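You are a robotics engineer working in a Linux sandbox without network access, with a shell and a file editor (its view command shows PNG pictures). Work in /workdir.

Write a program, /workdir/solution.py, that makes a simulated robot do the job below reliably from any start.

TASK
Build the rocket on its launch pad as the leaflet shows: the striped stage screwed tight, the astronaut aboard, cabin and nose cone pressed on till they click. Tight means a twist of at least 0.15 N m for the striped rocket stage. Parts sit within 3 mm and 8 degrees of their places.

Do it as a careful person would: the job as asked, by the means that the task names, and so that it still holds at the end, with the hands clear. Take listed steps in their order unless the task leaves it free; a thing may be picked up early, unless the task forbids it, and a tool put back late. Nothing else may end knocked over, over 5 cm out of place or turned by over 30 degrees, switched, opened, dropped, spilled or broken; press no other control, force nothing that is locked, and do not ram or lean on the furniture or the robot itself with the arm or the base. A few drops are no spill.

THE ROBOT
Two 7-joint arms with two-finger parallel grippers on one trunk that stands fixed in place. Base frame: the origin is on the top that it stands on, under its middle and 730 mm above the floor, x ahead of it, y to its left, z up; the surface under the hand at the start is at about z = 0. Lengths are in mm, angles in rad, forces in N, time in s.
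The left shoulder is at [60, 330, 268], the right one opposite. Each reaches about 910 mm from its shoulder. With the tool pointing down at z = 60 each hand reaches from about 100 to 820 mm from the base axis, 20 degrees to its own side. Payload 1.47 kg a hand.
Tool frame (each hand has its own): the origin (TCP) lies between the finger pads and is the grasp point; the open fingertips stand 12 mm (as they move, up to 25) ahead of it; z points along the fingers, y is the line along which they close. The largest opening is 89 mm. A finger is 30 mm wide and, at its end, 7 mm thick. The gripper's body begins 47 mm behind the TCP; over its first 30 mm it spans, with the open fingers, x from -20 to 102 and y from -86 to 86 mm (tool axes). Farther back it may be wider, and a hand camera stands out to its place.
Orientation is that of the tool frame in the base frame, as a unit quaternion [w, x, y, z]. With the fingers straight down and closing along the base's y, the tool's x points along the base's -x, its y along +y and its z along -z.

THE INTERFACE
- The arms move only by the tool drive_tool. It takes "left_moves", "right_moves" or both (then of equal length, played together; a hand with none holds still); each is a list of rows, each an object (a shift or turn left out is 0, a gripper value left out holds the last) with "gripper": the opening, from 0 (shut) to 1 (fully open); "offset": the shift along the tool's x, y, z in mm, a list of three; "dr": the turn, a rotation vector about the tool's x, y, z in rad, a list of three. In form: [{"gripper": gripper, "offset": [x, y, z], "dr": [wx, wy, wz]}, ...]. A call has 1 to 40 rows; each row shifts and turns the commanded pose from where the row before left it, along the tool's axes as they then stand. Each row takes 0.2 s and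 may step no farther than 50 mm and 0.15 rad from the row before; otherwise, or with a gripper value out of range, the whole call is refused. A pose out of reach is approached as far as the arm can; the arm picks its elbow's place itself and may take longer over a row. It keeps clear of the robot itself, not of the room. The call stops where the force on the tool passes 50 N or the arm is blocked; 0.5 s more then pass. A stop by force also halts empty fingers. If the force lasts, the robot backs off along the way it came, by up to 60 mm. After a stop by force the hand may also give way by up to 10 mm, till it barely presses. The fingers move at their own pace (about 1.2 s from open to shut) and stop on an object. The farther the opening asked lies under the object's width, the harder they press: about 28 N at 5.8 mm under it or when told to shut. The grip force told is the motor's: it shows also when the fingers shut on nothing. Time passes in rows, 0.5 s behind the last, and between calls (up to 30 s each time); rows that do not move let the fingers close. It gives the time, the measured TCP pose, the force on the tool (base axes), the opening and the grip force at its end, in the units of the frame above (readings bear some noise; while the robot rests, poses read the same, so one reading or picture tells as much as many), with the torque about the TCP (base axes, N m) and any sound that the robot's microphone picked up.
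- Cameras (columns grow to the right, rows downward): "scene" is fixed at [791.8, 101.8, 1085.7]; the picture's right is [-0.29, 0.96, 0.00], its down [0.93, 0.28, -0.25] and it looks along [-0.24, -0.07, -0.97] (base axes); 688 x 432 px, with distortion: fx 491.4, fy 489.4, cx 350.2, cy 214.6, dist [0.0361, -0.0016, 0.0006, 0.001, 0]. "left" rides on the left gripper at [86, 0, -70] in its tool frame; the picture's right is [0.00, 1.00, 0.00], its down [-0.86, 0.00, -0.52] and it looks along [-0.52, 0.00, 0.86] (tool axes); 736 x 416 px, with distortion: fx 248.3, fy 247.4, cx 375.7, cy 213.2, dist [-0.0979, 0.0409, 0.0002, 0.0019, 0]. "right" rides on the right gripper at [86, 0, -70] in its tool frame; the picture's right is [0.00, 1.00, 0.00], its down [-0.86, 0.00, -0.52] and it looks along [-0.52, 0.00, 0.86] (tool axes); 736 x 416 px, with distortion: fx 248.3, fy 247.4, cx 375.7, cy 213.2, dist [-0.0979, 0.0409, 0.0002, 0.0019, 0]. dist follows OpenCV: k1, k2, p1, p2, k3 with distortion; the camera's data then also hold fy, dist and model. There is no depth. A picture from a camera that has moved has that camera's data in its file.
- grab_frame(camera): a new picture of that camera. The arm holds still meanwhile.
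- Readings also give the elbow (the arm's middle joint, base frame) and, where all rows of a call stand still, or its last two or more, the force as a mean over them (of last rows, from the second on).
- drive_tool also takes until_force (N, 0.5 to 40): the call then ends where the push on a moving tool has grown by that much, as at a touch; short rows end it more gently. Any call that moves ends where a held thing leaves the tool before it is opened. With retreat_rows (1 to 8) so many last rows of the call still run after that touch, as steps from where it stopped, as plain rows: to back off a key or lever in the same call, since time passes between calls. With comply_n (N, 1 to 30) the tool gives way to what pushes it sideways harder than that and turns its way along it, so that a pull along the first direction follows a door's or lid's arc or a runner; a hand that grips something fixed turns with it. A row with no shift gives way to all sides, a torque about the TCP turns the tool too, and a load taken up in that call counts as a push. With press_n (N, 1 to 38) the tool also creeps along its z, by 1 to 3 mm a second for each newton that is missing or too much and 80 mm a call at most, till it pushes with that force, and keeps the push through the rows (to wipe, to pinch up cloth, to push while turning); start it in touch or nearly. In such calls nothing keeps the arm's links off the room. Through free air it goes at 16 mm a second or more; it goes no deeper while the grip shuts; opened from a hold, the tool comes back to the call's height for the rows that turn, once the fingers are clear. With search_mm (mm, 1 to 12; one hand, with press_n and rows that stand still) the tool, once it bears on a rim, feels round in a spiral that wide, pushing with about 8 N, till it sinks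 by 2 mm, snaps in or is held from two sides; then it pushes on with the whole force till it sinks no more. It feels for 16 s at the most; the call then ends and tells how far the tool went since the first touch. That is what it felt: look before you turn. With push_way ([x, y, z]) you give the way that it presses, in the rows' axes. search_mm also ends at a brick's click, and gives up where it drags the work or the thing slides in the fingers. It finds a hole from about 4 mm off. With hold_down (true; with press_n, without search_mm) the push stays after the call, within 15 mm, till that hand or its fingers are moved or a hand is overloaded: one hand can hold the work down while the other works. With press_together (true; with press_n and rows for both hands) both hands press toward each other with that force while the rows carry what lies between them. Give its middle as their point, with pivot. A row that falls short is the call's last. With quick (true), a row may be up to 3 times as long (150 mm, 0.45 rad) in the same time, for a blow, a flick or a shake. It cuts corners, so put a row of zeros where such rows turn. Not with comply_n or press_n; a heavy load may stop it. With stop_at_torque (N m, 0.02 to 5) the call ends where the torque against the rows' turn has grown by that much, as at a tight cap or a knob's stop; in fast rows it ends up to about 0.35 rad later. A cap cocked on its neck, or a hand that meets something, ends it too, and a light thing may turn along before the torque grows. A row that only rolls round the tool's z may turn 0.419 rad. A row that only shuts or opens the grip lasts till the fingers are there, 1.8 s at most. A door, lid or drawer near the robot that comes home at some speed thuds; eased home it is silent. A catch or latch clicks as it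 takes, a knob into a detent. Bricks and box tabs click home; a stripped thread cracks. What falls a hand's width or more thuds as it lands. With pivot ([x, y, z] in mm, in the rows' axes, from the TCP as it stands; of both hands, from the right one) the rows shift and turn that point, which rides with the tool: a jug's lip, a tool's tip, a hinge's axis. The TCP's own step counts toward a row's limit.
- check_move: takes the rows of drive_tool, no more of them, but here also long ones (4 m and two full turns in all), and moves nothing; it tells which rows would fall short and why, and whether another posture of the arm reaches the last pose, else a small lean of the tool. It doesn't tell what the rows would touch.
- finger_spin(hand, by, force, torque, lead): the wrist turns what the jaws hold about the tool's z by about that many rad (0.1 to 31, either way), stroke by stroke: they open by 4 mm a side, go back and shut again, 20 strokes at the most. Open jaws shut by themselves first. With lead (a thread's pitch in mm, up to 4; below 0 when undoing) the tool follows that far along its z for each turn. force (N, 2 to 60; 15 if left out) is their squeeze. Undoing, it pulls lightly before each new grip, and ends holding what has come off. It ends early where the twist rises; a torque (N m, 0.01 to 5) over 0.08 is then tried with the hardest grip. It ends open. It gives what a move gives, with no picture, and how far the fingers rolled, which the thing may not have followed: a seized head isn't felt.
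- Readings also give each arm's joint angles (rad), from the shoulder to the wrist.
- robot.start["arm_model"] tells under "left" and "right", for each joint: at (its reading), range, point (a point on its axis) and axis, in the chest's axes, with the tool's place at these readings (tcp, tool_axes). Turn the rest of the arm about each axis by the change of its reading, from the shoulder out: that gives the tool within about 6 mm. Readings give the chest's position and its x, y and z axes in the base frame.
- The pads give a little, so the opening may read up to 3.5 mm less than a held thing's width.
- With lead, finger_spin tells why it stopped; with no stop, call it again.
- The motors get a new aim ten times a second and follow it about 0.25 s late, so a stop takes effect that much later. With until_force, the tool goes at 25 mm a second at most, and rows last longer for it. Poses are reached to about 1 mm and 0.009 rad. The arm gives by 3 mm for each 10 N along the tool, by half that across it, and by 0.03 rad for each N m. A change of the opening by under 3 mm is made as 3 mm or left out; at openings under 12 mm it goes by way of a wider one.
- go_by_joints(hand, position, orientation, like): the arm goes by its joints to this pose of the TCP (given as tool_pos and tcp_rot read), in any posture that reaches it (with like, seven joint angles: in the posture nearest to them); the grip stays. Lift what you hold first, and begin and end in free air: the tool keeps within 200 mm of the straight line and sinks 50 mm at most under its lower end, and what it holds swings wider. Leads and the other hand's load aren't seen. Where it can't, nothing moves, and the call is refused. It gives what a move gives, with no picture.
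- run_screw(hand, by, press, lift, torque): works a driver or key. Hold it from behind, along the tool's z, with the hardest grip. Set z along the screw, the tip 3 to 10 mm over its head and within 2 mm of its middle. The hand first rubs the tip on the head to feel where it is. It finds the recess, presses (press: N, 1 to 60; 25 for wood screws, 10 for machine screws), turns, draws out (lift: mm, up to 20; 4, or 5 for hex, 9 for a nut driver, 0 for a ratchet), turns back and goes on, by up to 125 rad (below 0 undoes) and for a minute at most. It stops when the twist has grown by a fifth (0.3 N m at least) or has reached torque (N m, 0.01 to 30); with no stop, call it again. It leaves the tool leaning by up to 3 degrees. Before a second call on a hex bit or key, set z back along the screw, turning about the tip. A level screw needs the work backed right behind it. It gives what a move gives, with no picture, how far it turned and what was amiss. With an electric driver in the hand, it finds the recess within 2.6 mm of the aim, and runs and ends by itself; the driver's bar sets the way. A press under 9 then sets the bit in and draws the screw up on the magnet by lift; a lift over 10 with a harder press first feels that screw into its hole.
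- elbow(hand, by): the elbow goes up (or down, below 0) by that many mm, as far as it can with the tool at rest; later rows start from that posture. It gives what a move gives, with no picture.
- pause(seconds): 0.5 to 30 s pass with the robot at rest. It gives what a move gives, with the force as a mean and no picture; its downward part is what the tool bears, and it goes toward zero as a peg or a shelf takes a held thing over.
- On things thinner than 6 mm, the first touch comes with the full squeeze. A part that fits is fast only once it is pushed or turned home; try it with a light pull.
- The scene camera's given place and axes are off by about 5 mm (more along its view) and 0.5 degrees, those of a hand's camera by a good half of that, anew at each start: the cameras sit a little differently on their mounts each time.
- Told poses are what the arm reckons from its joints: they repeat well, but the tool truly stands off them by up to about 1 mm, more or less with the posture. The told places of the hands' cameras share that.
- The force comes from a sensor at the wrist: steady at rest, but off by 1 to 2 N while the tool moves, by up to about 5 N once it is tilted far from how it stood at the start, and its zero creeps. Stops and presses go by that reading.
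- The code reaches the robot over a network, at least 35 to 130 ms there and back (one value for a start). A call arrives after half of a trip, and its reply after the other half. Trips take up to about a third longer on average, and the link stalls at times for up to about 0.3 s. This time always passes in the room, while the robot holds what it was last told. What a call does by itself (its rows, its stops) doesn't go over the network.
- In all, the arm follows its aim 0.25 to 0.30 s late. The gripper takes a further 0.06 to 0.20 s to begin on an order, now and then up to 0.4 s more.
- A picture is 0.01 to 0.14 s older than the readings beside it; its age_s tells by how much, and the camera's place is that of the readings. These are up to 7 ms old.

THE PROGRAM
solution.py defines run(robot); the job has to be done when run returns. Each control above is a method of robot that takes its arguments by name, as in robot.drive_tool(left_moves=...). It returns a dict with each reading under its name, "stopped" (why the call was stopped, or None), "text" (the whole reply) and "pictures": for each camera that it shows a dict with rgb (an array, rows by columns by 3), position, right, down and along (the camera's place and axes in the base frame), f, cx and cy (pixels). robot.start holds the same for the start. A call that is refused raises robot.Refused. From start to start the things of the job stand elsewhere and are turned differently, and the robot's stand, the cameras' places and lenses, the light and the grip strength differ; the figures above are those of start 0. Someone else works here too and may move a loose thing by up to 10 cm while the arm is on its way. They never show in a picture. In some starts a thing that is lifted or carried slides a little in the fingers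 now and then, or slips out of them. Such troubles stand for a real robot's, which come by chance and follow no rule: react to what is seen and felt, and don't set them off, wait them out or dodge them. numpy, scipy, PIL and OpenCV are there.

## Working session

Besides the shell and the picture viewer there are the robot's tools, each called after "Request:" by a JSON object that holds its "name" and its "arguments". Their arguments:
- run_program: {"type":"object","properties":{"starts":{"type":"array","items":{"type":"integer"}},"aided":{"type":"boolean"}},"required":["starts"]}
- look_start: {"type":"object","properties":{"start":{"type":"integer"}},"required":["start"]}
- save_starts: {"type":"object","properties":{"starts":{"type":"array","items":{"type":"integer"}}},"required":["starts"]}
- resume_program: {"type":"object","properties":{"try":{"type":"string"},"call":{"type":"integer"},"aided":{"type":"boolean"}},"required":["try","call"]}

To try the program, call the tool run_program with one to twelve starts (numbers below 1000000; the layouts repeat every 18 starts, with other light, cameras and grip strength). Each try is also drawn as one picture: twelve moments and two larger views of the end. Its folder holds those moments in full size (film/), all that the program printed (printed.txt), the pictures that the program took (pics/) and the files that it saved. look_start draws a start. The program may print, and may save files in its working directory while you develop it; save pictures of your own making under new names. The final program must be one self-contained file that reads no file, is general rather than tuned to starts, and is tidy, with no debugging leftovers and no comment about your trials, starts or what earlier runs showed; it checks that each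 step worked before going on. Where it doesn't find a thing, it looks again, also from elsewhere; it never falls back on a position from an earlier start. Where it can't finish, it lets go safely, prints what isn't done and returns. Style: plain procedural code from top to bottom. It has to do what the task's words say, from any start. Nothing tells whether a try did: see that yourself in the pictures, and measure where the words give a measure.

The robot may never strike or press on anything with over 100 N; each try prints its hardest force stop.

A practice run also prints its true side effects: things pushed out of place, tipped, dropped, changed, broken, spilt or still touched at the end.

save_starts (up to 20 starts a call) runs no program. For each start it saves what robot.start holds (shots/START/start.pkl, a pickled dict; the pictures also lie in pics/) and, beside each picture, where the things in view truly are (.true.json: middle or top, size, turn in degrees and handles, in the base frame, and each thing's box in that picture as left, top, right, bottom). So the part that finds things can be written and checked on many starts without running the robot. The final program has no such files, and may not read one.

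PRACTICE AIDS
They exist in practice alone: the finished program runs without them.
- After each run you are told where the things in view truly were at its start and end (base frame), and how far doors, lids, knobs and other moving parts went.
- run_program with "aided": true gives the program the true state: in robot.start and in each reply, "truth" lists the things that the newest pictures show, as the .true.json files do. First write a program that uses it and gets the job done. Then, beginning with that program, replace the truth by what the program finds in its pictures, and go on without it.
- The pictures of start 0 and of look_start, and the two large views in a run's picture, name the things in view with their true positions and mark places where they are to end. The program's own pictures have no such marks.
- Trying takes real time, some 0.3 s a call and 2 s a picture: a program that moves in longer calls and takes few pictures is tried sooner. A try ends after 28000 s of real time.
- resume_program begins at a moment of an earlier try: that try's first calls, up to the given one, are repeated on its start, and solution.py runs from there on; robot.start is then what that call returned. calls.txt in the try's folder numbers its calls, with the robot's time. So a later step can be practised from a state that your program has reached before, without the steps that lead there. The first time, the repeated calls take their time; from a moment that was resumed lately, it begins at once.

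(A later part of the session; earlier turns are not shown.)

```bash
cd /workdir; cat src/a_head.py src/b_shapes.py src/c_parts.py
```

```text
"""Builds the toy rocket on its launch pad with two arms.

Lengths are in mm, angles in rad, forces in N. A pose is a 4 x 4 matrix. Every part is found by
fitting its known shape to the edges in pictures of the hand cameras: where it lies, how it sits
in the fingers and where it has come to rest on the rocket.
"""
import itertools

import cv2
import numpy as np
from scipy.optimize import linear_sum_assignment
from scipy.spatial.transform import Rotation

X, Y, Z = np.eye(3)
HANDS = ("left", "right")


# ------------------------------------------------------------------------------------ geometry

def unit(v):
    v = np.asarray(v, float)
    return v / (np.linalg.norm(v, axis=-1, keepdims=True) + 1e-12)


def turn(vector):
    """Rotation matrix of a rotation vector."""
    return cv2.Rodrigues(np.asarray(vector, float))[0]


def turn_vector(matrix):
    return Rotation.from_matrix(matrix).as_rotvec()


def frame(origin=(0, 0, 0), axes=np.eye(3)):
    pose = np.eye(4)
    pose[:3, :3], pose[:3, 3] = axes, origin
    return pose


def shift(x=0.0, y=0.0, z=0.0):
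    return frame((x, y, z))


def spin(angle, axis=Z):
    return frame(axes=turn(angle * axis))


def inverse(pose):
    return frame(-pose[:3, :3].T @ pose[:3, 3], pose[:3, :3].T)


def carry(pose, points):
    return points @ pose[:3, :3].T + pose[:3, 3]


def angle_between(a, b):
    return float(np.arccos(np.clip(unit(a) @ unit(b), -1, 1)))


def swing(a, b):
    """The smallest rotation that takes direction a to direction b."""
    normal = np.cross(unit(a), unit(b))
    if np.linalg.norm(normal) < 1e-9:
        normal = np.cross(a, X if abs(a[0]) < 0.9 else Y)
    return turn(unit(normal) * angle_between(a, b))


def wrap(angle, period=2 * np.pi):
    return (angle + period / 2) % period - period / 2


def heading(vector):
    return float(np.arctan2(vector[1], vector[0]))


def level(angle):
    """The horizontal direction with this heading."""
    return np.array([np.cos(angle), np.sin(angle), 0.0])


def moved(pose, step, about):
    """The pose shifted by step[:3] and turned by the rotation vector step[3:] about a point."""
    rotation = turn(step[3:])
    return frame(about + step[:3] - rotation @ about, rotation) @ pose


# -------------------------------------------------------------------------------------- shapes

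def section(polygons):
    """A table of the depth (below 0: distance) of points in a plane figure."""
    corners = np.vstack(polygons)
    pitch = max(0.25, np.ptp(corners, axis=0).max() / 300)
    low, high = corners.min(0) - 24 * pitch, corners.max(0) + 24 * pitch
    grid = np.stack(np.meshgrid(*[np.arange(a, b, pitch) for a, b in zip(low, high)], indexing="ij"), -1)
    distance, inside = np.full(grid.shape[:2], np.inf), np.zeros(grid.shape[:2], bool)
    for polygon in polygons:
        for a, b in zip(polygon, np.roll(polygon, -1, 0)):
            side, offset = b - a, grid - a
            share = np.clip(offset @ side / (side @ side + 1e-12), 0, 1)
            distance = np.minimum(distance, np.linalg.norm(offset - share[..., None] * side, axis=-1))
            spanned = (a[1] > grid[..., 1]) != (b[1] > grid[..., 1])
            inside ^= spanned & ((offset[..., 0] * side[1] < offset[..., 1] * side[0]) == (side[1] > 0))
    return dict(low=low, pitch=pitch, table=np.where(inside, distance, -distance).astype(np.float32))


def section_depth(figure, u, v):
    i, j = (u - figure["low"][0]) / figure["pitch"], (v - figure["low"][1]) / figure["pitch"]
    rows, columns = figure["table"].shape
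    ci, cj = np.clip(i, 0, rows - 1), np.clip(j, 0, columns - 1)
    inner, beyond = figure["table"][(ci + 0.5).astype(int), (cj + 0.5).astype(int)], np.hypot(i - ci, j - cj) * figure["pitch"]
    return np.where(beyond > 0, -np.hypot(inner, beyond), inner)


def spread(a, b, spacing):
    """Evenly spaced points between a and b."""
    count = max(1, round(np.linalg.norm(b - a) / spacing))
    return a + (np.arange(count)[:, None] + 0.5) / count * (b - a)


def circle(radius, height, spacing):
    count = max(12, round(2 * np.pi * radius / spacing))
    out = np.array([level(a) for a in (np.arange(count) + 0.5) * 2 * np.pi / count])
    return radius * out + height * Z, out


def lathe(corners, spacing=2.5, clear=False):
    """A turned piece. Its outline runs from the bottom up and outside first, as (radius, height,
    colour of the side that begins there); sides without a colour are not looked for."""
    outline = np.array([corner[:2] for corner in corners], float)
    paints = [corner[2] for corner in corners]
    sides = np.roll(outline, -1, 0) - outline
    normals = unit(sides[:, ::-1] * [1, -1])
    piece = dict(edges=[], walls=[], skin=[], clear=clear, cut=False, frame=None)
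    for k, (radius, height) in enumerate(outline):
        sharp = normals[k] @ normals[k - 1] < 0.68 or paints[k] != paints[k - 1]
        if radius > 0 and sharp and (paints[k] or paints[k - 1]):
            points, out = circle(radius, height, spacing)
            piece["edges"].append(np.hstack([points, np.cross(Z, out)]))
        if paints[k]:
            if normals[k, 0] > 0.3:
                piece["walls"] += [[*at, *normals[k]] for at in spread(outline[k], outline[k] + sides[k], spacing)]
            for r, z in spread(outline[k], outline[k] + sides[k], 2.4 * spacing):
                points, out = circle(r, z, 2.8 * spacing)
                piece["skin"] += [(p, normals[k, 0] * o + normals[k, 1] * Z, paints[k]) for p, o in zip(points, out)]
    mirrored = np.vstack([outline, outline[::-1] * [-1, 1]])
    solid = outline[0, 0] == 0 and outline[-1, 0] == 0
    piece["figure"] = section([np.delete(mirrored, [len(outline), -1], 0) if solid else outline])
    piece["corners"] = np.vstack([circle(r, z, max(r, 1) / 4)[0] for r, z in outline])
    return piece


def prism(polygons, low, high, paint, pose=np.eye(4), spacing=2.5, cut=False):
    """A piece of even thickness: counter-clockwise polygons in x and y, from z = low to high."""
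    polygons = [np.array(polygon, float) for polygon in polygons]
    piece = dict(edges=[], walls=[], skin=[], clear=False, cut=cut, frame=inverse(pose), span=(low, high),
                 figure=section(polygons))
    lines, skin = [], []
    for polygon in polygons:
        for a, b in zip(polygon, np.roll(polygon, -1, 0)):
            lines += [(np.r_[a, low], np.r_[b, low]), (np.r_[a, high], np.r_[b, high]), (np.r_[a, low], np.r_[a, high])]
            for at in spread(a, b, 2.4 * spacing):
                skin += [(p, np.cross(unit(np.r_[b - a, 0]), Z)) for p in spread(np.r_[at, low], np.r_[at, high], 2.4 * spacing)]
    corners = np.vstack(polygons)
    for at in itertools.product(*[spread(a, b, 2.4 * spacing)[:, 0] for a, b in zip(corners.min(0)[:, None], corners.max(0)[:, None])]):
        if section_depth(piece["figure"], *np.array(at)) > 1:
            skin += [(np.r_[at, low], -Z), (np.r_[at, high], Z)]
    if paint:
        for a, b in lines:
            points = carry(pose, spread(a, b, spacing))
            piece["edges"].append(np.hstack([points, np.tile(pose[:3, :3] @ unit(b - a), (len(points), 1))]))
        piece["skin"] = [] if cut else [(carry(pose, p), pose[:3, :3] @ n, paint) for p, n in skin]
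    piece["corners"] = carry(pose, np.array([a for line in lines for a in line]))
    return piece


def rectangle(x0, x1, y0, y1):
    return [(x0, y0), (x1, y0), (x1, y1), (x0, y1)]


def piece_depth(piece, points):
    if piece["frame"] is None:
        return section_depth(piece["figure"], np.hypot(points[..., 0], points[..., 1]), points[..., 2])
    local = carry(piece["frame"], points)
    across = section_depth(piece["figure"], local[..., 0], local[..., 1])
    along = np.minimum(local[..., 2] - piece["span"][0], piece["span"][1] - local[..., 2])
    return np.where((across < 0) & (along < 0), -np.hypot(across, along), np.minimum(across, along))


def depth(shape, points, opaque=False):
    """How deep points lie in a shape (below 0: how far outside it)."""
    result = np.full(points.shape[:-1], -np.inf)
    for piece in shape["pieces"]:
        if not (opaque and piece["clear"]):
            inner = piece_depth(piece, points)
            result = np.minimum(result, -inner) if piece["cut"] else np.maximum(result, inner)
    return result


def assemble(*pieces):
    """A shape from pieces, with the edges and the coloured points that lie on its outside."""
    shape = dict(pieces=pieces)
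    edges = [np.zeros((0, 6))]
    for piece in pieces:
        for points in piece["edges"]:
            keep = np.ones(len(points), bool)
            for other in pieces:
                if other is not piece and not piece["cut"]:
                    keep &= piece_depth(other, points[:, :3] * [0.99, 0.99, 1] if other["cut"] else points[:, :3]) < (-0.3 if other["cut"] else 0.3)
            edges.append(points[keep])
    skin = [spot for piece in pieces for spot in piece["skin"]]
    spots, normals = (np.array([spot[k] for spot in skin]).reshape(-1, 3) for k in (0, 1))
    outside = np.flatnonzero((depth(shape, spots + 0.8 * normals) < 0) & (depth(shape, spots - 0.6 * normals) > 0))
    outside = np.random.default_rng(0).permutation(outside)
    corners = np.vstack([piece["corners"] for piece in pieces if not piece["cut"]])
    middle = (corners.min(0) + corners.max(0)) / 2
    shape.update(edges=np.vstack(edges), walls=np.array([w for piece in pieces for w in piece["walls"]]).reshape(-1, 4),
                 spots=spots[outside], normals=normals[outside], paints=np.array([spot[2] for spot in skin])[outside],
                 corners=corners, middle=middle, radius=np.linalg.norm(corners - middle, axis=1).max())
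    return shape


def outline(shape, eye):
    """Points and directions of a shape's edges, and of its round walls as seen from an eye."""
    r, z, out, up = shape["walls"].T
    cosine = (r - up * (eye[2] - z) / out) / (np.hypot(*eye[:2]) + 1e-9)
    seen = np.abs(cosine) < 0.98
    parts = [shape["edges"]]
    for sign in (1, -1):
        angle = heading(eye) + sign * np.arccos(cosine[seen])
        c, s = np.cos(angle), np.sin(angle)
        parts.append(np.c_[r[seen] * c, r[seen] * s, z[seen], -up[seen] * c, -up[seen] * s, out[seen]])
    both = np.vstack(parts)
    return both[:, :3], both[:, 3:]


def hidden(points, eye, solids):
    """Which points are hidden from the eye by the solids, given as (shape, pose, least depth)."""
    covered = np.zeros(len(points), bool)
    for shape, pose, least in solids:
        back = inverse(pose)
        local, source = carry(back, points), carry(back, eye)
        rays = unit(source - local)
        closest = ((shape["middle"] - local) * rays).sum(1)
        half = np.sqrt(np.maximum((shape["radius"] + 2) ** 2 - ((shape["middle"] - local) ** 2).sum(1) + closest ** 2, 0))
        near, far = np.maximum(closest - half, 0.8), np.minimum(closest + half, np.linalg.norm(source - local, axis=1))
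        hit = np.flatnonzero((far > near) & ~covered)
        if len(hit):
            along = near[hit, None] + (far - near)[hit, None] * np.linspace(0, 1, 36) ** 1.3
            samples = (local[hit, None] + along[..., None] * rays[hit, None]).astype(np.float32)
            covered[hit] = depth(shape, samples, opaque=True).max(1) > least
    return covered


# --------------------------------------------------------------------------- the kit and the hand

UPRIGHT = frame(axes=np.array([X, Z, -Y]).T)
SIDEWAYS = frame(axes=np.array([Y, Z, X]).T)
T_SLOT = np.array([(13.2, -4.9), (17.9, -4.9), (17.9, -2.3), (23.9, -2.3), (23.9, 2.3), (17.9, 2.3), (17.9, 4.9), (13.2, 4.9)])
BOARD = prism([rectangle(-120, 120, -140, 140)], 0, 12, "slate", spacing=7)

SHAPES = {
    "pad": assemble(
        lathe([(0, 0, None), (68, 0, None), (68, 10.5, None), (67.2, 11, "grey"), (59.95, 12.1, "yellow"), (57.25, 12.1, "grey"),
               (31.2, 12.1, "steel"), (0, 12.1, None)], 4),
        prism([rectangle(-6, 6, -6, 6)], 12, 84.4, "steel"),
        lathe([(0, 84, None), (4, 84, None), (4, 91, "steel"), (4, 101.8, "steel"), (3, 104.4, "steel"), (0, 104.4, None)], 1.5)),
    "nozzle": assemble(lathe([(8.7, 0, "black"), (20.7, 0, "black"), (20.7, 8, "black"), (14, 24, "black"), (8.7, 24, None)], 2)),
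    "tail": assemble(
        lathe([(0, 0, "white"), (24.1, 0, "white"), (24.1, 44, "white"), (0, 44, None)]),
        prism([T_SLOT @ turn(k * np.pi / 2 * Z)[:2, :2] for k in range(4)], 4.7, 44.01, "white", cut=True),
        prism([rectangle(-6.15, 6.15, -6.15, 6.15)], -0.01, 44.01, "white", cut=True)),
    "fin": assemble(
        prism([[(4.2, 22.3), (12, 20.6), (34, 0), (45, 0), (45, 32.3), (22, 55.6), (11.4, 60), (4.2, 60)]], -2, 2, "red", UPRIGHT, 2),
        prism([rectangle(0, 4.2, 22.3, 60)], -4.6, 4.6, "red", UPRIGHT, 2)),
    "ring": assemble(lathe([(8.8, 0, "blue"), (26, 0, "blue"), (26, 9.9, "blue"), (8.8, 9.9, None)])),
    "stage": assemble(lathe([(4.5, 0, "white"), (24, 0, "white"), (24, 30, "red"), (24, 37.9, "white"), (24, 50, "white"),
                             (17, 50, "white"), (17, 55.5, "white"), (15.5, 57, "white"), (0, 57, None), (0, 16, None), (4.5, 16, None)])),
    "cabin": assemble(
        lathe([(0, 7, None), (17.3, 7, None), (17.3, 0, "blue"), (24, 0, "blue"), (24, 11.8, "blue"), (11.9, 11.8, "blue"), (11.9, 16.7, "blue"), (9.7, 16.7, None),
               (9.7, 11.8, None), (0, 11.8, None)]),
        lathe([(21, 11.8, None), (24, 11.8, "glass"), (24, 40, "glass"), (21, 40, None)], clear=True)),
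    "astronaut": assemble(lathe([(0, 0, "orange"), (8.9, 0, "orange"), (8.9, 4.6, "orange"), (7.75, 8.6, "orange"), (8.75, 23.5, "orange"),
                                 (5.7, 29.9, "white"), (7.0, 32.4, "white"), (7.9, 34.9, "black"), (7.9, 39.5, "white"),
                                 (7.6, 42, "white"), (4.3, 46, "white"), (0, 46, None)], 1.5)),
    "nose": assemble(lathe([(24.4, 0, "red"), (27.45, 0, "red"), (27.6, 10, "red"), (26.1, 20, "red"), (23.25, 30, "red"), (19.25, 40, "red"),
                            (14.5, 50, "red"), (8.5, 60, "red"), (1.1, 69.4, "red"), (0, 69.4, None), (0, 30, None), (12.2, 30, None),
                            (12.2, 7, "red"), (24.4, 7, None)])),
    "hull board": assemble(BOARD),
    "fin board": assemble(BOARD, prism([rectangle(-95, -25, -90, 110)], 12, 34, "wood", spacing=6)),
    "leaflet": assemble(prism([[(-92, 0), (96, 0), (10, 180)]], -205, 205, None, SIDEWAYS),
                        prism([[(-94, 0), (52, 259), (50, 260), (-96, 1)]], -210, 210, "paper", SIDEWAYS, 12)),
    "stand": assemble(lathe([(0, 0, None), (52, 0, None), (52, 70, None), (25, 100, None), (25, 900, None), (0, 900, None)]),
                      *[prism([circle(66, 0, 25)[0][:, :2] + (60, y)], 0, 150, None) for y in (-330, 330)]),
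}
FINS = ("fin 1", "fin 2", "fin 3", "fin 4")

CAMERA_MOUNT = frame((86, 0, -70), np.array([[0, 1, 0], [-0.8559, 0, -0.5172], [-0.5172, 0, 0.8559]]).T)
FINGER = assemble(prism([[(0, 0), (0, -42), (6, -60), (40, -85), (52, -68), (22, -42), (10, -38), (10, -17), (7.5, -15), (7.5, 0)]],
                        -15, 15, None, SIDEWAYS))
FULL_GAP = 89.0

# The outline of an open finger as the hand's camera sees it: lines in the tool frame, with the way out of the finger.
FINGER_LINES = np.array([((-14.9, 44.4, -22), (-14.9, 44.4, 6), -2 * X), ((-10, 44.4, 9.7), (10, 44.4, 9.7), 2 * Z),
                         ((14, 47.2, 10.2), (14, 50, 10.2), Z), ((14, 52.3, -3), (14, 52.3, 9), Y), ((14, 53.4, -26), (14, 53.4, -11), Y)])
FINGER_POINTS, FINGER_TANGENTS, FINGER_OUTWARD = np.array([(point, unit(b - a), out) for side in (1, -1) for a, b, out in FINGER_LINES * [1, side, 1]
                                                           for point in spread(a, b, 1.5)]).transpose(1, 0, 2)

STATE = {"mount error": {camera: np.eye(4) for camera in HANDS + ("scene",)}, "things": {}, "aim": {},
         "held": dict.fromkeys(HANDS), "tare": dict.fromkeys(HANDS, np.zeros(6)), "clicks": 0, "table": {},
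         "not there": [], "rocket": []}


def kind_of(name):
    return "fin" if name in FINS else name


def finger_reach(gap):
    """How far the fingertips stand ahead of the TCP at an opening."""
    return float(np.sqrt(55 ** 2 - (gap / 2 - 9) ** 2) - 29.8)


def finger_poses(gap):
    return [spin(angle) @ shift(0, gap / 2, finger_reach(gap)) for angle in (0, np.pi)]


def hand_balls(gap):
    """Balls (x, y, z, radius) in the tool frame that cover the hand."""
    finger = [(x, 3.5, z, 3.5) for x in (-11.5, -4, 4, 11.5) for z in (-3.5, -10)]
    finger += [(x, 6.5, z, 7) for x in (-9, 0, 9) for z in (-18, -27, -36)] + [(0, 14, -50, 17), (0, 27, -64, 17), (0, 37, -74, 19)]
    balls = [(x, side * (y + gap / 2), z + finger_reach(gap), r) for x, y, z, r in finger for side in (1, -1)]
    balls += [(x, y, -58, 13) for x in (-12, 12) for y in (-42, -21, 0, 21, 42)] + [(0, y, -82, 31) for y in (-27, 0, 27)]
    balls += [(0, y, z, 41) for y in (-18, 18) for z in (-112, -145)] + [(0, 0, -180, 48)]
    balls += [(92, 0, -81, 25), (68, 0, -98, 14), (50, 0, -110, 14)]
    return np.array(balls, float)
```

```bash
cd /workdir; cat src/d_vision.py src/e_arms.py
```

```text
# ------------------------------------------------------------------------------------ pictures

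def make_view(picture, camera, gap=None):
    """What is kept of a picture. A hand camera's place also tells the tool's pose."""
    u, _, v = np.linalg.svd(np.array([picture["right"], picture["down"], picture["along"]], float).T)
    told = frame(picture["position"], u @ v)
    rgb = cv2.GaussianBlur(np.asarray(picture["rgb"], np.float32), (0, 0), 0.6)
    view = dict(camera=camera, told=told, rgb=rgb, focal=np.array([picture["f"], picture.get("fy", picture["f"])]),
                centre=np.array([picture["cx"], picture["cy"]]), dist=picture.get("dist", np.zeros(5)), blockers=[])
    if camera in HANDS:
        view["tool"] = told @ inverse(CAMERA_MOUNT)
        view["blockers"] = [(FINGER, view["tool"] @ pose, -1.2) for pose in finger_poses(gap)]
    mask_robot(view)
    return view


def camera_pose(view):
    return view["told"] @ STATE["mount error"][view["camera"]]


def project(view, points):
    local = carry(inverse(camera_pose(view)), points)
    x, y = (local[..., k] / np.maximum(local[..., 2], 1) for k in (0, 1))
    k1, k2, p1, p2, k3 = view["dist"]
    square = np.minimum(x * x + y * y, 4)
    radial = 1 + square * (k1 + square * (k2 + square * k3))
    bent = [x * radial + 2 * p1 * x * y + p2 * (square + 2 * x * x), y * radial + p1 * (square + 2 * y * y) + 2 * p2 * x * y]
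    return np.stack(bent, -1) * view["focal"] + view["centre"]


def in_picture(view, pixels, margin=3):
    """Which pixels lie in the picture and are not taken by the palm or the other arm."""
    rows, columns = view["rgb"].shape[:2]
    u, v = (np.clip(pixels[..., k], 0, size - 1).astype(int) for k, size in enumerate((columns, rows)))
    return (u > margin) & (v > margin) & (u < columns - margin) & (v < rows - margin) & (view["unobstructed"][v, u] > 0)


def sample(image, pixels):
    pixels = pixels.astype(np.float32).reshape(len(pixels), -1, 2)
    return cv2.remap(image, pixels[..., 0], pixels[..., 1], cv2.INTER_LINEAR, borderMode=cv2.BORDER_REPLICATE)


def seen_outline(view, shape, pose, others=()):
    """The visible points of a shape's outline, with their directions."""
    eye = camera_pose(view)[:3, 3]
    points, tangents = outline(shape, carry(inverse(pose), eye))
    points, tangents = carry(pose, points), tangents @ pose[:3, :3].T
    keep = in_picture(view, project(view, points)) & (np.abs((unit(eye - points) * tangents).sum(1)) < 0.97)
    points, tangents = points[keep], tangents[keep]
    keep = ~hidden(points, eye, view["blockers"] + [(shape, pose, 0.3), *others])
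    return points[keep], tangents[keep]


def match_edges(view, points, tangents, reach):
    """Looks across the outline for the picture's edges. Gives for each point the pixels that it
    moves across its edge for a mm along x, y and z, the pixels to that edge and its clearness."""
    if len(points) == 0:
        return np.zeros((0, 3)), np.zeros(0), np.zeros(0)
    pixels = project(view, points[:, None] + 0.1 * np.vstack([np.zeros(3), np.eye(3)]))
    slopes = (pixels[:, 1:] - pixels[:, :1]) / 0.1
    along = unit(np.einsum("ni,nij->nj", tangents, slopes))
    across = along[:, ::-1] * [1, -1]
    offsets = np.arange(-reach - 1, reach + 1.1, 0.5)
    line = pixels[:, :1] + offsets[:, None] * across[:, None]
    before, after = (sample(view["rgb"], line + side * along[:, None]) for side in (-0.8, 0.8))
    colour = (before + after) / 2
    change = np.linalg.norm(colour[:, 2:] - colour[:, :-2], axis=2)
    clean = change - 0.6 * np.linalg.norm(after - before, axis=2)[:, 1:-1]
    contrast = np.maximum(clean - 1.0, 0) / (0.035 * colour[:, 1:-1].mean(2) + 3.5)
    peak = (change[:, 1:-1] >= change[:, :-2]) & (change[:, 1:-1] > change[:, 2:])
    clearness = (contrast / (contrast + 1))[:, 1:-1] * peak
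    best = np.argmax(clearness * np.exp(-0.9 * (offsets[2:-2] / reach) ** 2), 1)
    rows = np.arange(len(points))
    a, b, c = (change[rows, best + k] for k in range(3))
    distance = offsets[2:-2][best] + np.clip(0.25 * (a - c) / np.minimum(a - 2 * b + c, -1e-6), -0.25, 0.25)
    return np.einsum("nij,nj->ni", slopes, across), distance, clearness[rows, best]


def edge_rows(view, points, tangents, reach, about):
    """Weighted equations for a step of the outline: its shift, and its turn about a point."""
    slopes, distance, clearness = match_edges(view, points, tangents, reach)
    weight = clearness / (1 + (distance / (0.4 * reach)) ** 2) / (0.4 + 0.25 * reach)
    return np.hstack([slopes, np.cross(points - about, slopes)]) * weight[:, None], distance * weight


def fit(shape, pose, views, reaches=(5, 3, 2, 1.5), slack=(20, 20, 20, 0.5, 0.5, 0.5), axes=np.eye(3), others=(), riders=()):
    """Moves a shape till its outline lies on the edges in the views. The slack tells how far it
    may be from the given pose, along and about the axes. Riders are shapes that move with it,
    with their poses in its frame."""
    stiffness = np.kron(np.eye(2), axes.T) / np.array(slack)[:, None]
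    gone = np.zeros(6)
    for reach in reaches:
        group = [(shape, pose, 0.5)] + [(rider, pose @ offset, 0.5) for rider, offset in riders]
        seen = [(view, carry(inverse(pose), points), tangents @ pose[:3, :3]) for view in views for k, member in enumerate(group)
                for points, tangents in [seen_outline(view, *member[:2], [*group[:k], *group[k + 1:], *others])]]
        for _ in range(2):
            middle = carry(pose, shape["middle"])
            blocks = [edge_rows(view, carry(pose, points), tangents @ pose[:3, :3].T, reach, middle) for view, points, tangents in seen]
            blocks.append((stiffness, -stiffness @ gone))
            step = np.linalg.lstsq(np.vstack([b[0] for b in blocks]), np.concatenate([b[1] for b in blocks]), rcond=None)[0]
            pose, gone = moved(pose, step, middle), gone + step
    return pose

# ---------------------------------------------------------------------------------------- arms

JOINT_STIFFNESS = np.array([1.5, 1.5, 1.0, 1.0, 1.0, 0.8, 0.8]) * 1e6
TOOL_GIVE = np.array([0.12, 0.12, 0.25])


class Trouble(Exception):
    """A step that did not work."""


def arm_chain(hand, joints):
    """Tool poses, and a point on each joint's axis with that axis, for rows of joint angles."""
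    model = STATE["arms"][hand]
    rotation, origin = np.tile(np.eye(3), (len(joints), 1, 1)), np.tile(STATE["chest"], (len(joints), 1))
    points, axes = [], []
    for point, axis, angle in zip(np.array(model["point"]), unit(model["axis"]), (joints - model["at"]).T):
        points.append(rotation @ point + origin)
        axes.append(rotation @ axis)
        cross = np.cross(np.eye(3), axis)
        rotation = rotation @ (np.eye(3) + np.sin(angle)[:, None, None] * cross + (1 - np.cos(angle))[:, None, None] * (cross @ cross))
        origin = points[-1] - rotation @ point
    tools = np.tile(np.eye(4), (len(joints), 1, 1))
    tools[:, :3, :3], tools[:, :3, 3] = rotation @ np.array(model["tool_axes"]).T, rotation @ model["tcp"] + origin
    return tools, np.stack(points, 1), np.stack(axes, 1)


def solve_joints(hand, goals, joints, rounds=30):
    """Joint angles for tool poses, from first guesses whose third joint stays. Also gives how
    awkward each posture is: infinite if it misses its goal or lies at a limit or a singularity."""
    joints, free = joints.copy(), [0, 1, 3, 4, 5, 6]
    for _ in range(rounds):
        tools, points, axes = arm_chain(hand, joints)
        miss = np.hstack([(goals - tools)[:, :3, 3] / 300, turn_vector(goals[:, :3, :3] @ tools[:, :3, :3].transpose(0, 2, 1))])
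        slopes = np.concatenate([np.cross(axes, tools[:, None, :3, 3] - points) / 300, axes], 2)[:, free]
        step = np.linalg.solve(slopes @ slopes.transpose(0, 2, 1) + 2e-3 * np.eye(6), slopes @ miss[..., None])[..., 0]
        joints[:, free] += step * np.minimum(1, 0.5 / (np.abs(step).max(1, keepdims=True) + 1e-9))
    joints[:, ::2] = wrap(joints[:, ::2])
    low, high = np.array(STATE["arms"][hand]["range"]).T
    room = np.minimum(joints - low, high - joints).min(1)
    agility = np.linalg.svd(slopes, compute_uv=False)[:, -1]
    cost = (0.6 * np.abs(joints[:, 2]) + 0.25 * np.abs(joints[:, 4]) + 0.1 * joints[:, 6] ** 2 + 4 * np.maximum(0.6 - room, 0)
            + 12 * np.maximum(0.25 - agility, 0) + np.maximum(450 - points[:, 3, 2], 0) / 150)
    return joints, np.where((np.abs(miss).max(1) < 2e-3) & (room > 0.1) & (agility > 0.08) & (joints[:, 3] > 0.5), cost, np.inf)


def other_hand(hand):
    return HANDS[hand == "left"]


def joint_angles(hand):
    return np.array(STATE["now"][hand + "_joint angles"], float)


def finger_gap(hand):
    return STATE["now"][hand + "_finger_gap"]


def arm_balls(hand, joints, gap, load=None):
    """Centres and radii of balls that cover the arm, its hand and a load, for rows of joint angles."""
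    tools, points, _ = arm_chain(hand, joints)
    balls = hand_balls(gap)
    if load:
        spots = carry(load[1], load[0]["spots"])
        balls = np.vstack([balls, np.c_[spots, np.ones(len(spots))][::len(spots) // 40 + 1]])
    centres, radii = [balls[:, :3] @ tools[:, :3, :3].transpose(0, 2, 1) + tools[:, None, :3, 3]], [balls[:, 3]]
    for first, last, radius, shares in ((1, 2, 80, (0.4, 0.7, 1)), (3, 4, 78, (0, 0.25, 0.5, 0.75)), (4, 6, 62, (0, 0.5)), (6, 6, 52, (0,))):
        centres.append(points[:, None, first] + np.array(shares)[:, None] * (points[:, None, last] - points[:, None, first]))
        radii.append(np.full(len(shares), radius))
    return np.concatenate(centres, 1), np.concatenate(radii)


def clearances(hand, joints, gap=None, load=None, spare=()):
    """For rows of joint angles, the distances from the arm to the table, to the other arm and to
    each thing that is not spared."""
    centres, radii = arm_balls(hand, joints, finger_gap(hand) if gap is None else gap, load)
    other = other_hand(hand)
    theirs, sizes = arm_balls(other, joint_angles(other)[None], finger_gap(other))
    apart = [(np.linalg.norm(centres - centre, axis=-1) - radii - size - 15).min(1)
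             for centre, size in zip(theirs[0, sizes > 10], sizes[sizes > 10])]
    result = [(centres[..., 2] - radii * np.where(radii > 50, 1.4, 1)).min(1), np.min(apart, 0)]
    for name, thing in STATE["things"].items():
        if name not in spare and name not in STATE["held"].values():
            local = carry(inverse(thing["pose"]), centres)
            near = np.linalg.norm(local - thing["shape"]["middle"], axis=-1) < thing["shape"]["radius"] + radii + 60
            distance = np.full(near.shape, 200.0)
            distance[near] = -depth(thing["shape"], local[near])
            result.append((distance - radii).min(1))
    return np.array(result).T


def clearance(hand, joints, gap=None, load=None, spare=()):
    return clearances(hand, joints, gap, load, spare).min()


def postures(hand, goals, gap=None, load=None, spare=(), least=10):
    """The best posture for each tool pose and its cost, which grows as the clearance shrinks."""
    goals = np.array(goals)
    model = STATE["arms"][hand]
    wrists = goals[:, :3, 3] - 220 * goals[:, :3, 2] - STATE["chest"] - model["point"][0]
    bearing = np.arctan2(wrists[:, 1], wrists[:, 0]) * model["axis"][0][2]
    best, costs = np.zeros((len(goals), 7)), np.full(len(goals), np.inf)
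    for elbow, roll, bend in ((0, 0, 1.2), (0, 0, -0.8), (0, 1.4, 1.1), (0, -1.4, 1.1), (0.7, 0.5, 1.2), (-0.7, -0.5, 1.2),
                              (0.7, -1, 1), (-0.7, 1, 1)):
        open_ = np.flatnonzero(costs > 1.0)
        if len(open_) == 0:
            break
        seeds = np.tile([0, 0.3, elbow, 1.9, roll, bend, 0.0], (len(open_), 1))
        seeds[:, 0] = bearing[open_] - elbow
        twist = arm_chain(hand, seeds)[0][:, :3, :3].transpose(0, 2, 1) @ goals[open_, :3, :3]
        seeds[:, 6] = np.arctan2(twist[:, 1, 0] - twist[:, 0, 1], twist[:, 0, 0] + twist[:, 1, 1]) * np.sign(np.dot(model["axis"][6], model["tool_axes"][2]))
        joints, cost = solve_joints(hand, goals[open_], seeds)
        good = cost < costs[open_]
        if good.any():
            room = clearances(hand, joints[good], gap, load, spare)
            cost[good] += np.where(room < least, np.inf, (np.maximum(least + 12 - room, 0) / 8) ** 2).sum(1)
        better = cost < costs[open_]
        best[open_[better]], costs[open_[better]] = joints[better], cost[better]
    return best, costs


def between(start, end, shares):
    """Poses on the straight way from one pose to another."""
    twist = turn_vector(end[:3, :3] @ start[:3, :3].T)
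    return np.array([frame(start[:3, 3] + s * (end - start)[:3, 3], turn(s * twist) @ start[:3, :3]) for s in shares])


def straight_way(hand, joints, end):
    """The postures along a straight move of the tool, or None if the arm can't follow it."""
    start = arm_chain(hand, joints[None])[0][0]
    count = int(np.linalg.norm((end - start)[:3, 3]) / 12) + 2
    way, cost = solve_joints(hand, between(start, end, np.linspace(0, 1, count + 1)[1:]), np.tile(joints, (count, 1)), 12)
    return way if np.isfinite(cost).all() and np.abs(np.diff(np.vstack([joints, way]), axis=0)).max() < 0.35 else None


def act(control, **arguments):
    STATE["now"] = getattr(STATE["robot"], control)(**arguments)
    STATE["clicks"] += "snap" in STATE["now"]["text"]
    for hand, name in STATE["held"].items():
        if name:
            thing = STATE["things"][name]
            thing["pose"] = told_pose(hand) @ thing["in hand"]
            if "left the tool" in STATE["now"]["text"] or finger_gap(hand) < 0.4 * thing["width"]:
                STATE["held"][hand], STATE["aim"][hand], thing["fallen"] = None, told_pose(hand), True
                raise Trouble(f"the {name} slipped out of the {hand} hand")
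    return STATE["now"]


def told_pose(hand):
    w, x, y, z = STATE["now"][hand + "_tcp_rot"]
    return frame(STATE["now"][hand + "_tool_pos"], Rotation.from_quat([x, y, z, w]).as_matrix())


def drive(hand, goal, pace=40.0, twist=0.12, **options):
    """Moves the tool straight to a pose, by pace mm and twist rad a row at most. Gives the reply."""
    start = STATE["aim"][hand]
    count = int(max(np.linalg.norm((goal - start)[:3, 3]) / pace, np.linalg.norm(turn_vector(goal[:3, :3].T @ start[:3, :3])) / twist)) + 1
    way = between(start, goal, np.linspace(0, 1, count + 1))
    steps = [inverse(a) @ b for a, b in zip(way, way[1:])]
    rows = [{"offset": step[:3, 3].tolist(), "dr": turn_vector(step[:3, :3]).tolist()} for step in steps]
    for first in range(0, count, 40):
        reply = act("drive_tool", **{hand + "_moves": rows[first:first + 40]}, **options)
        if reply["stopped"]:
            break
    told = told_pose(hand)
    line = unit((goal - start)[:3, 3])
    if reply["stopped"] and "on the row's line" in reply["stopped"]:
        share = line @ (told - start)[:3, 3] / (np.linalg.norm((goal - start)[:3, 3]) + 1e-9)
        STATE["aim"][hand] = between(start, goal, [share])[0]
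    elif reply["stopped"] or "press_n" in options:
        STATE["aim"][hand] = told
    else:
        STATE["aim"][hand] = goal
    return reply


def felt(hand):
    """The force and the torque on the tool, beyond what it bore when it last hung free."""
    return np.r_[STATE["now"][hand + "_wrist_force"], STATE["now"][hand + "_wrist_torque"]] - STATE["tare"][hand]


def tare(hand):
    STATE["tare"][hand] = STATE["tare"][hand] + felt(hand)


def bear_down(hand, force, rounds=3):
    """Shifts the commanded pose till the tool pushes straight down with a force. The arm's joints
    give under it, which would otherwise push the work sideways."""
    for _ in range(rounds):
        excess = felt(hand)[:3] - force * Z
        if np.linalg.norm(excess) < 1.5:
            break
        (tool,), (points,), (axes,) = arm_chain(hand, joint_angles(hand)[None])
        levers = np.cross(axes, tool[:3, 3] - points)
        give = levers.T @ (levers / JOINT_STIFFNESS[:, None]) + tool[:3, :3] * TOOL_GIVE @ tool[:3, :3].T
        drive(hand, shift(*give @ excess) @ STATE["aim"][hand], 2)


def set_gap(hand, gap):
    """Opens or shuts the fingers. Gives the opening that they come to."""
    act("drive_tool", **{hand + "_moves": [{"gripper": float(np.clip(gap / FULL_GAP, 0, 1))}]})
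    return finger_gap(hand)


def load_of(hand):
    name = STATE["held"][hand]
    return name and (STATE["things"][name]["shape"], STATE["things"][name]["in hand"])


def plan_travel(hand, goal, target):
    """The lowest free way to a pose and posture: straight up, over by the joints, straight down.
    Gives the poses and postures between the legs."""
    start, joints, load = STATE["aim"][hand], joint_angles(hand), load_of(hand)
    ends = [clearance(hand, q[None], load=load) for q in (joints, target)]
    for margin in (22, 8):
        for height in (0, *range(int(min(start[2, 3], goal[2, 3])) + 25, 480, 25)):
            over = [shift(z=max(height - pose[2, 3], 0)) @ pose for pose in (start, goal)]
            legs = [straight_way(hand, q, top) if top[2, 3] > pose[2, 3] else q[None]
                    for q, pose, top in zip((joints, target), (start, goal), over)]
            if any(leg is None or clearance(hand, leg, load=load) < min(end, margin) - 2 for leg, end in zip(legs, ends)):
                continue
            across = np.linspace(legs[0][-1], legs[1][-1], int(np.abs(legs[0][-1] - legs[1][-1]).max() / 0.04) + 3)
            if clearance(hand, across, load=load) >= margin:
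                return over, legs[1][-1]
    return None


def swing_over(hand, pose, posture):
    """Goes by the joints to a pose and posture, in shorter hops if the whole way is refused."""
    for hops in (1, 3, 8):
        way = np.linspace(joint_angles(hand), posture, hops + 1)[1:]
        try:
            for joints, stop in zip(way, [*arm_chain(hand, way)[0][:-1], pose]):
                x, y, z, w = Rotation.from_matrix(stop[:3, :3]).as_quat().tolist()
                reply = act("go_by_joints", hand=hand, position=stop[:3, 3].tolist(), orientation=[w, x, y, z], like=joints.tolist())
                STATE["aim"][hand] = told_pose(hand) if reply["stopped"] else stop
                if reply["stopped"]:
                    break
            return reply
        except STATE["robot"].Refused:
            continue
    raise Trouble(f"the {hand} arm found no way to {pose[:3, 3].round()}")


def travel(hand, goal, target=None):
    """Takes the hand to a pose through free air."""
    if target is None:
        (target,), (cost,) = postures(hand, [goal], load=load_of(hand), least=2)
        if not np.isfinite(cost):
            raise Trouble(f"the {hand} hand can't reach {goal[:3, 3].round()}")
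    plan = plan_travel(hand, goal, target)
    if plan is None:
        raise Trouble(f"the {hand} hand has no free way to {goal[:3, 3].round()}")
    (first, second), posture = plan
    if first[2, 3] > STATE["aim"][hand][2, 3]:
        drive(hand, first)
    reply = swing_over(hand, second, posture)
    if not reply["stopped"] and second[2, 3] > goal[2, 3]:
        reply = drive(hand, goal)
    if reply["stopped"] or np.linalg.norm((told_pose(hand) - goal)[:3, 3]) > 4:
        raise Trouble(f"the {hand} hand did not get there: {reply['stopped']}")


def pointing_down(position, yaw, pitch=0.0):
    """A tool pose whose camera looks along the heading yaw; pitch raises the camera's side."""
    return shift(*position) @ spin(yaw) @ spin(np.pi + pitch, Y)


def looking_at(point, distance, yaw, pitch=0.0):
    """The tool pose from which the hand's camera has a point in the middle of its picture."""
    return pointing_down(point, yaw, pitch) @ shift(*-carry(CAMERA_MOUNT, distance * Z))


def snap(camera):
    picture = STATE["robot"].grab_frame(camera=camera)["pictures"][camera]
    return make_view(picture, camera, finger_gap(camera) if camera in HANDS else None)


def begin(robot):
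    STATE.update(robot=robot, now=robot.start, arms=robot.start["arm_model"], chest=np.array(robot.start["chest position"], float))
    for hand in HANDS:
        STATE["aim"][hand] = told_pose(hand)
```

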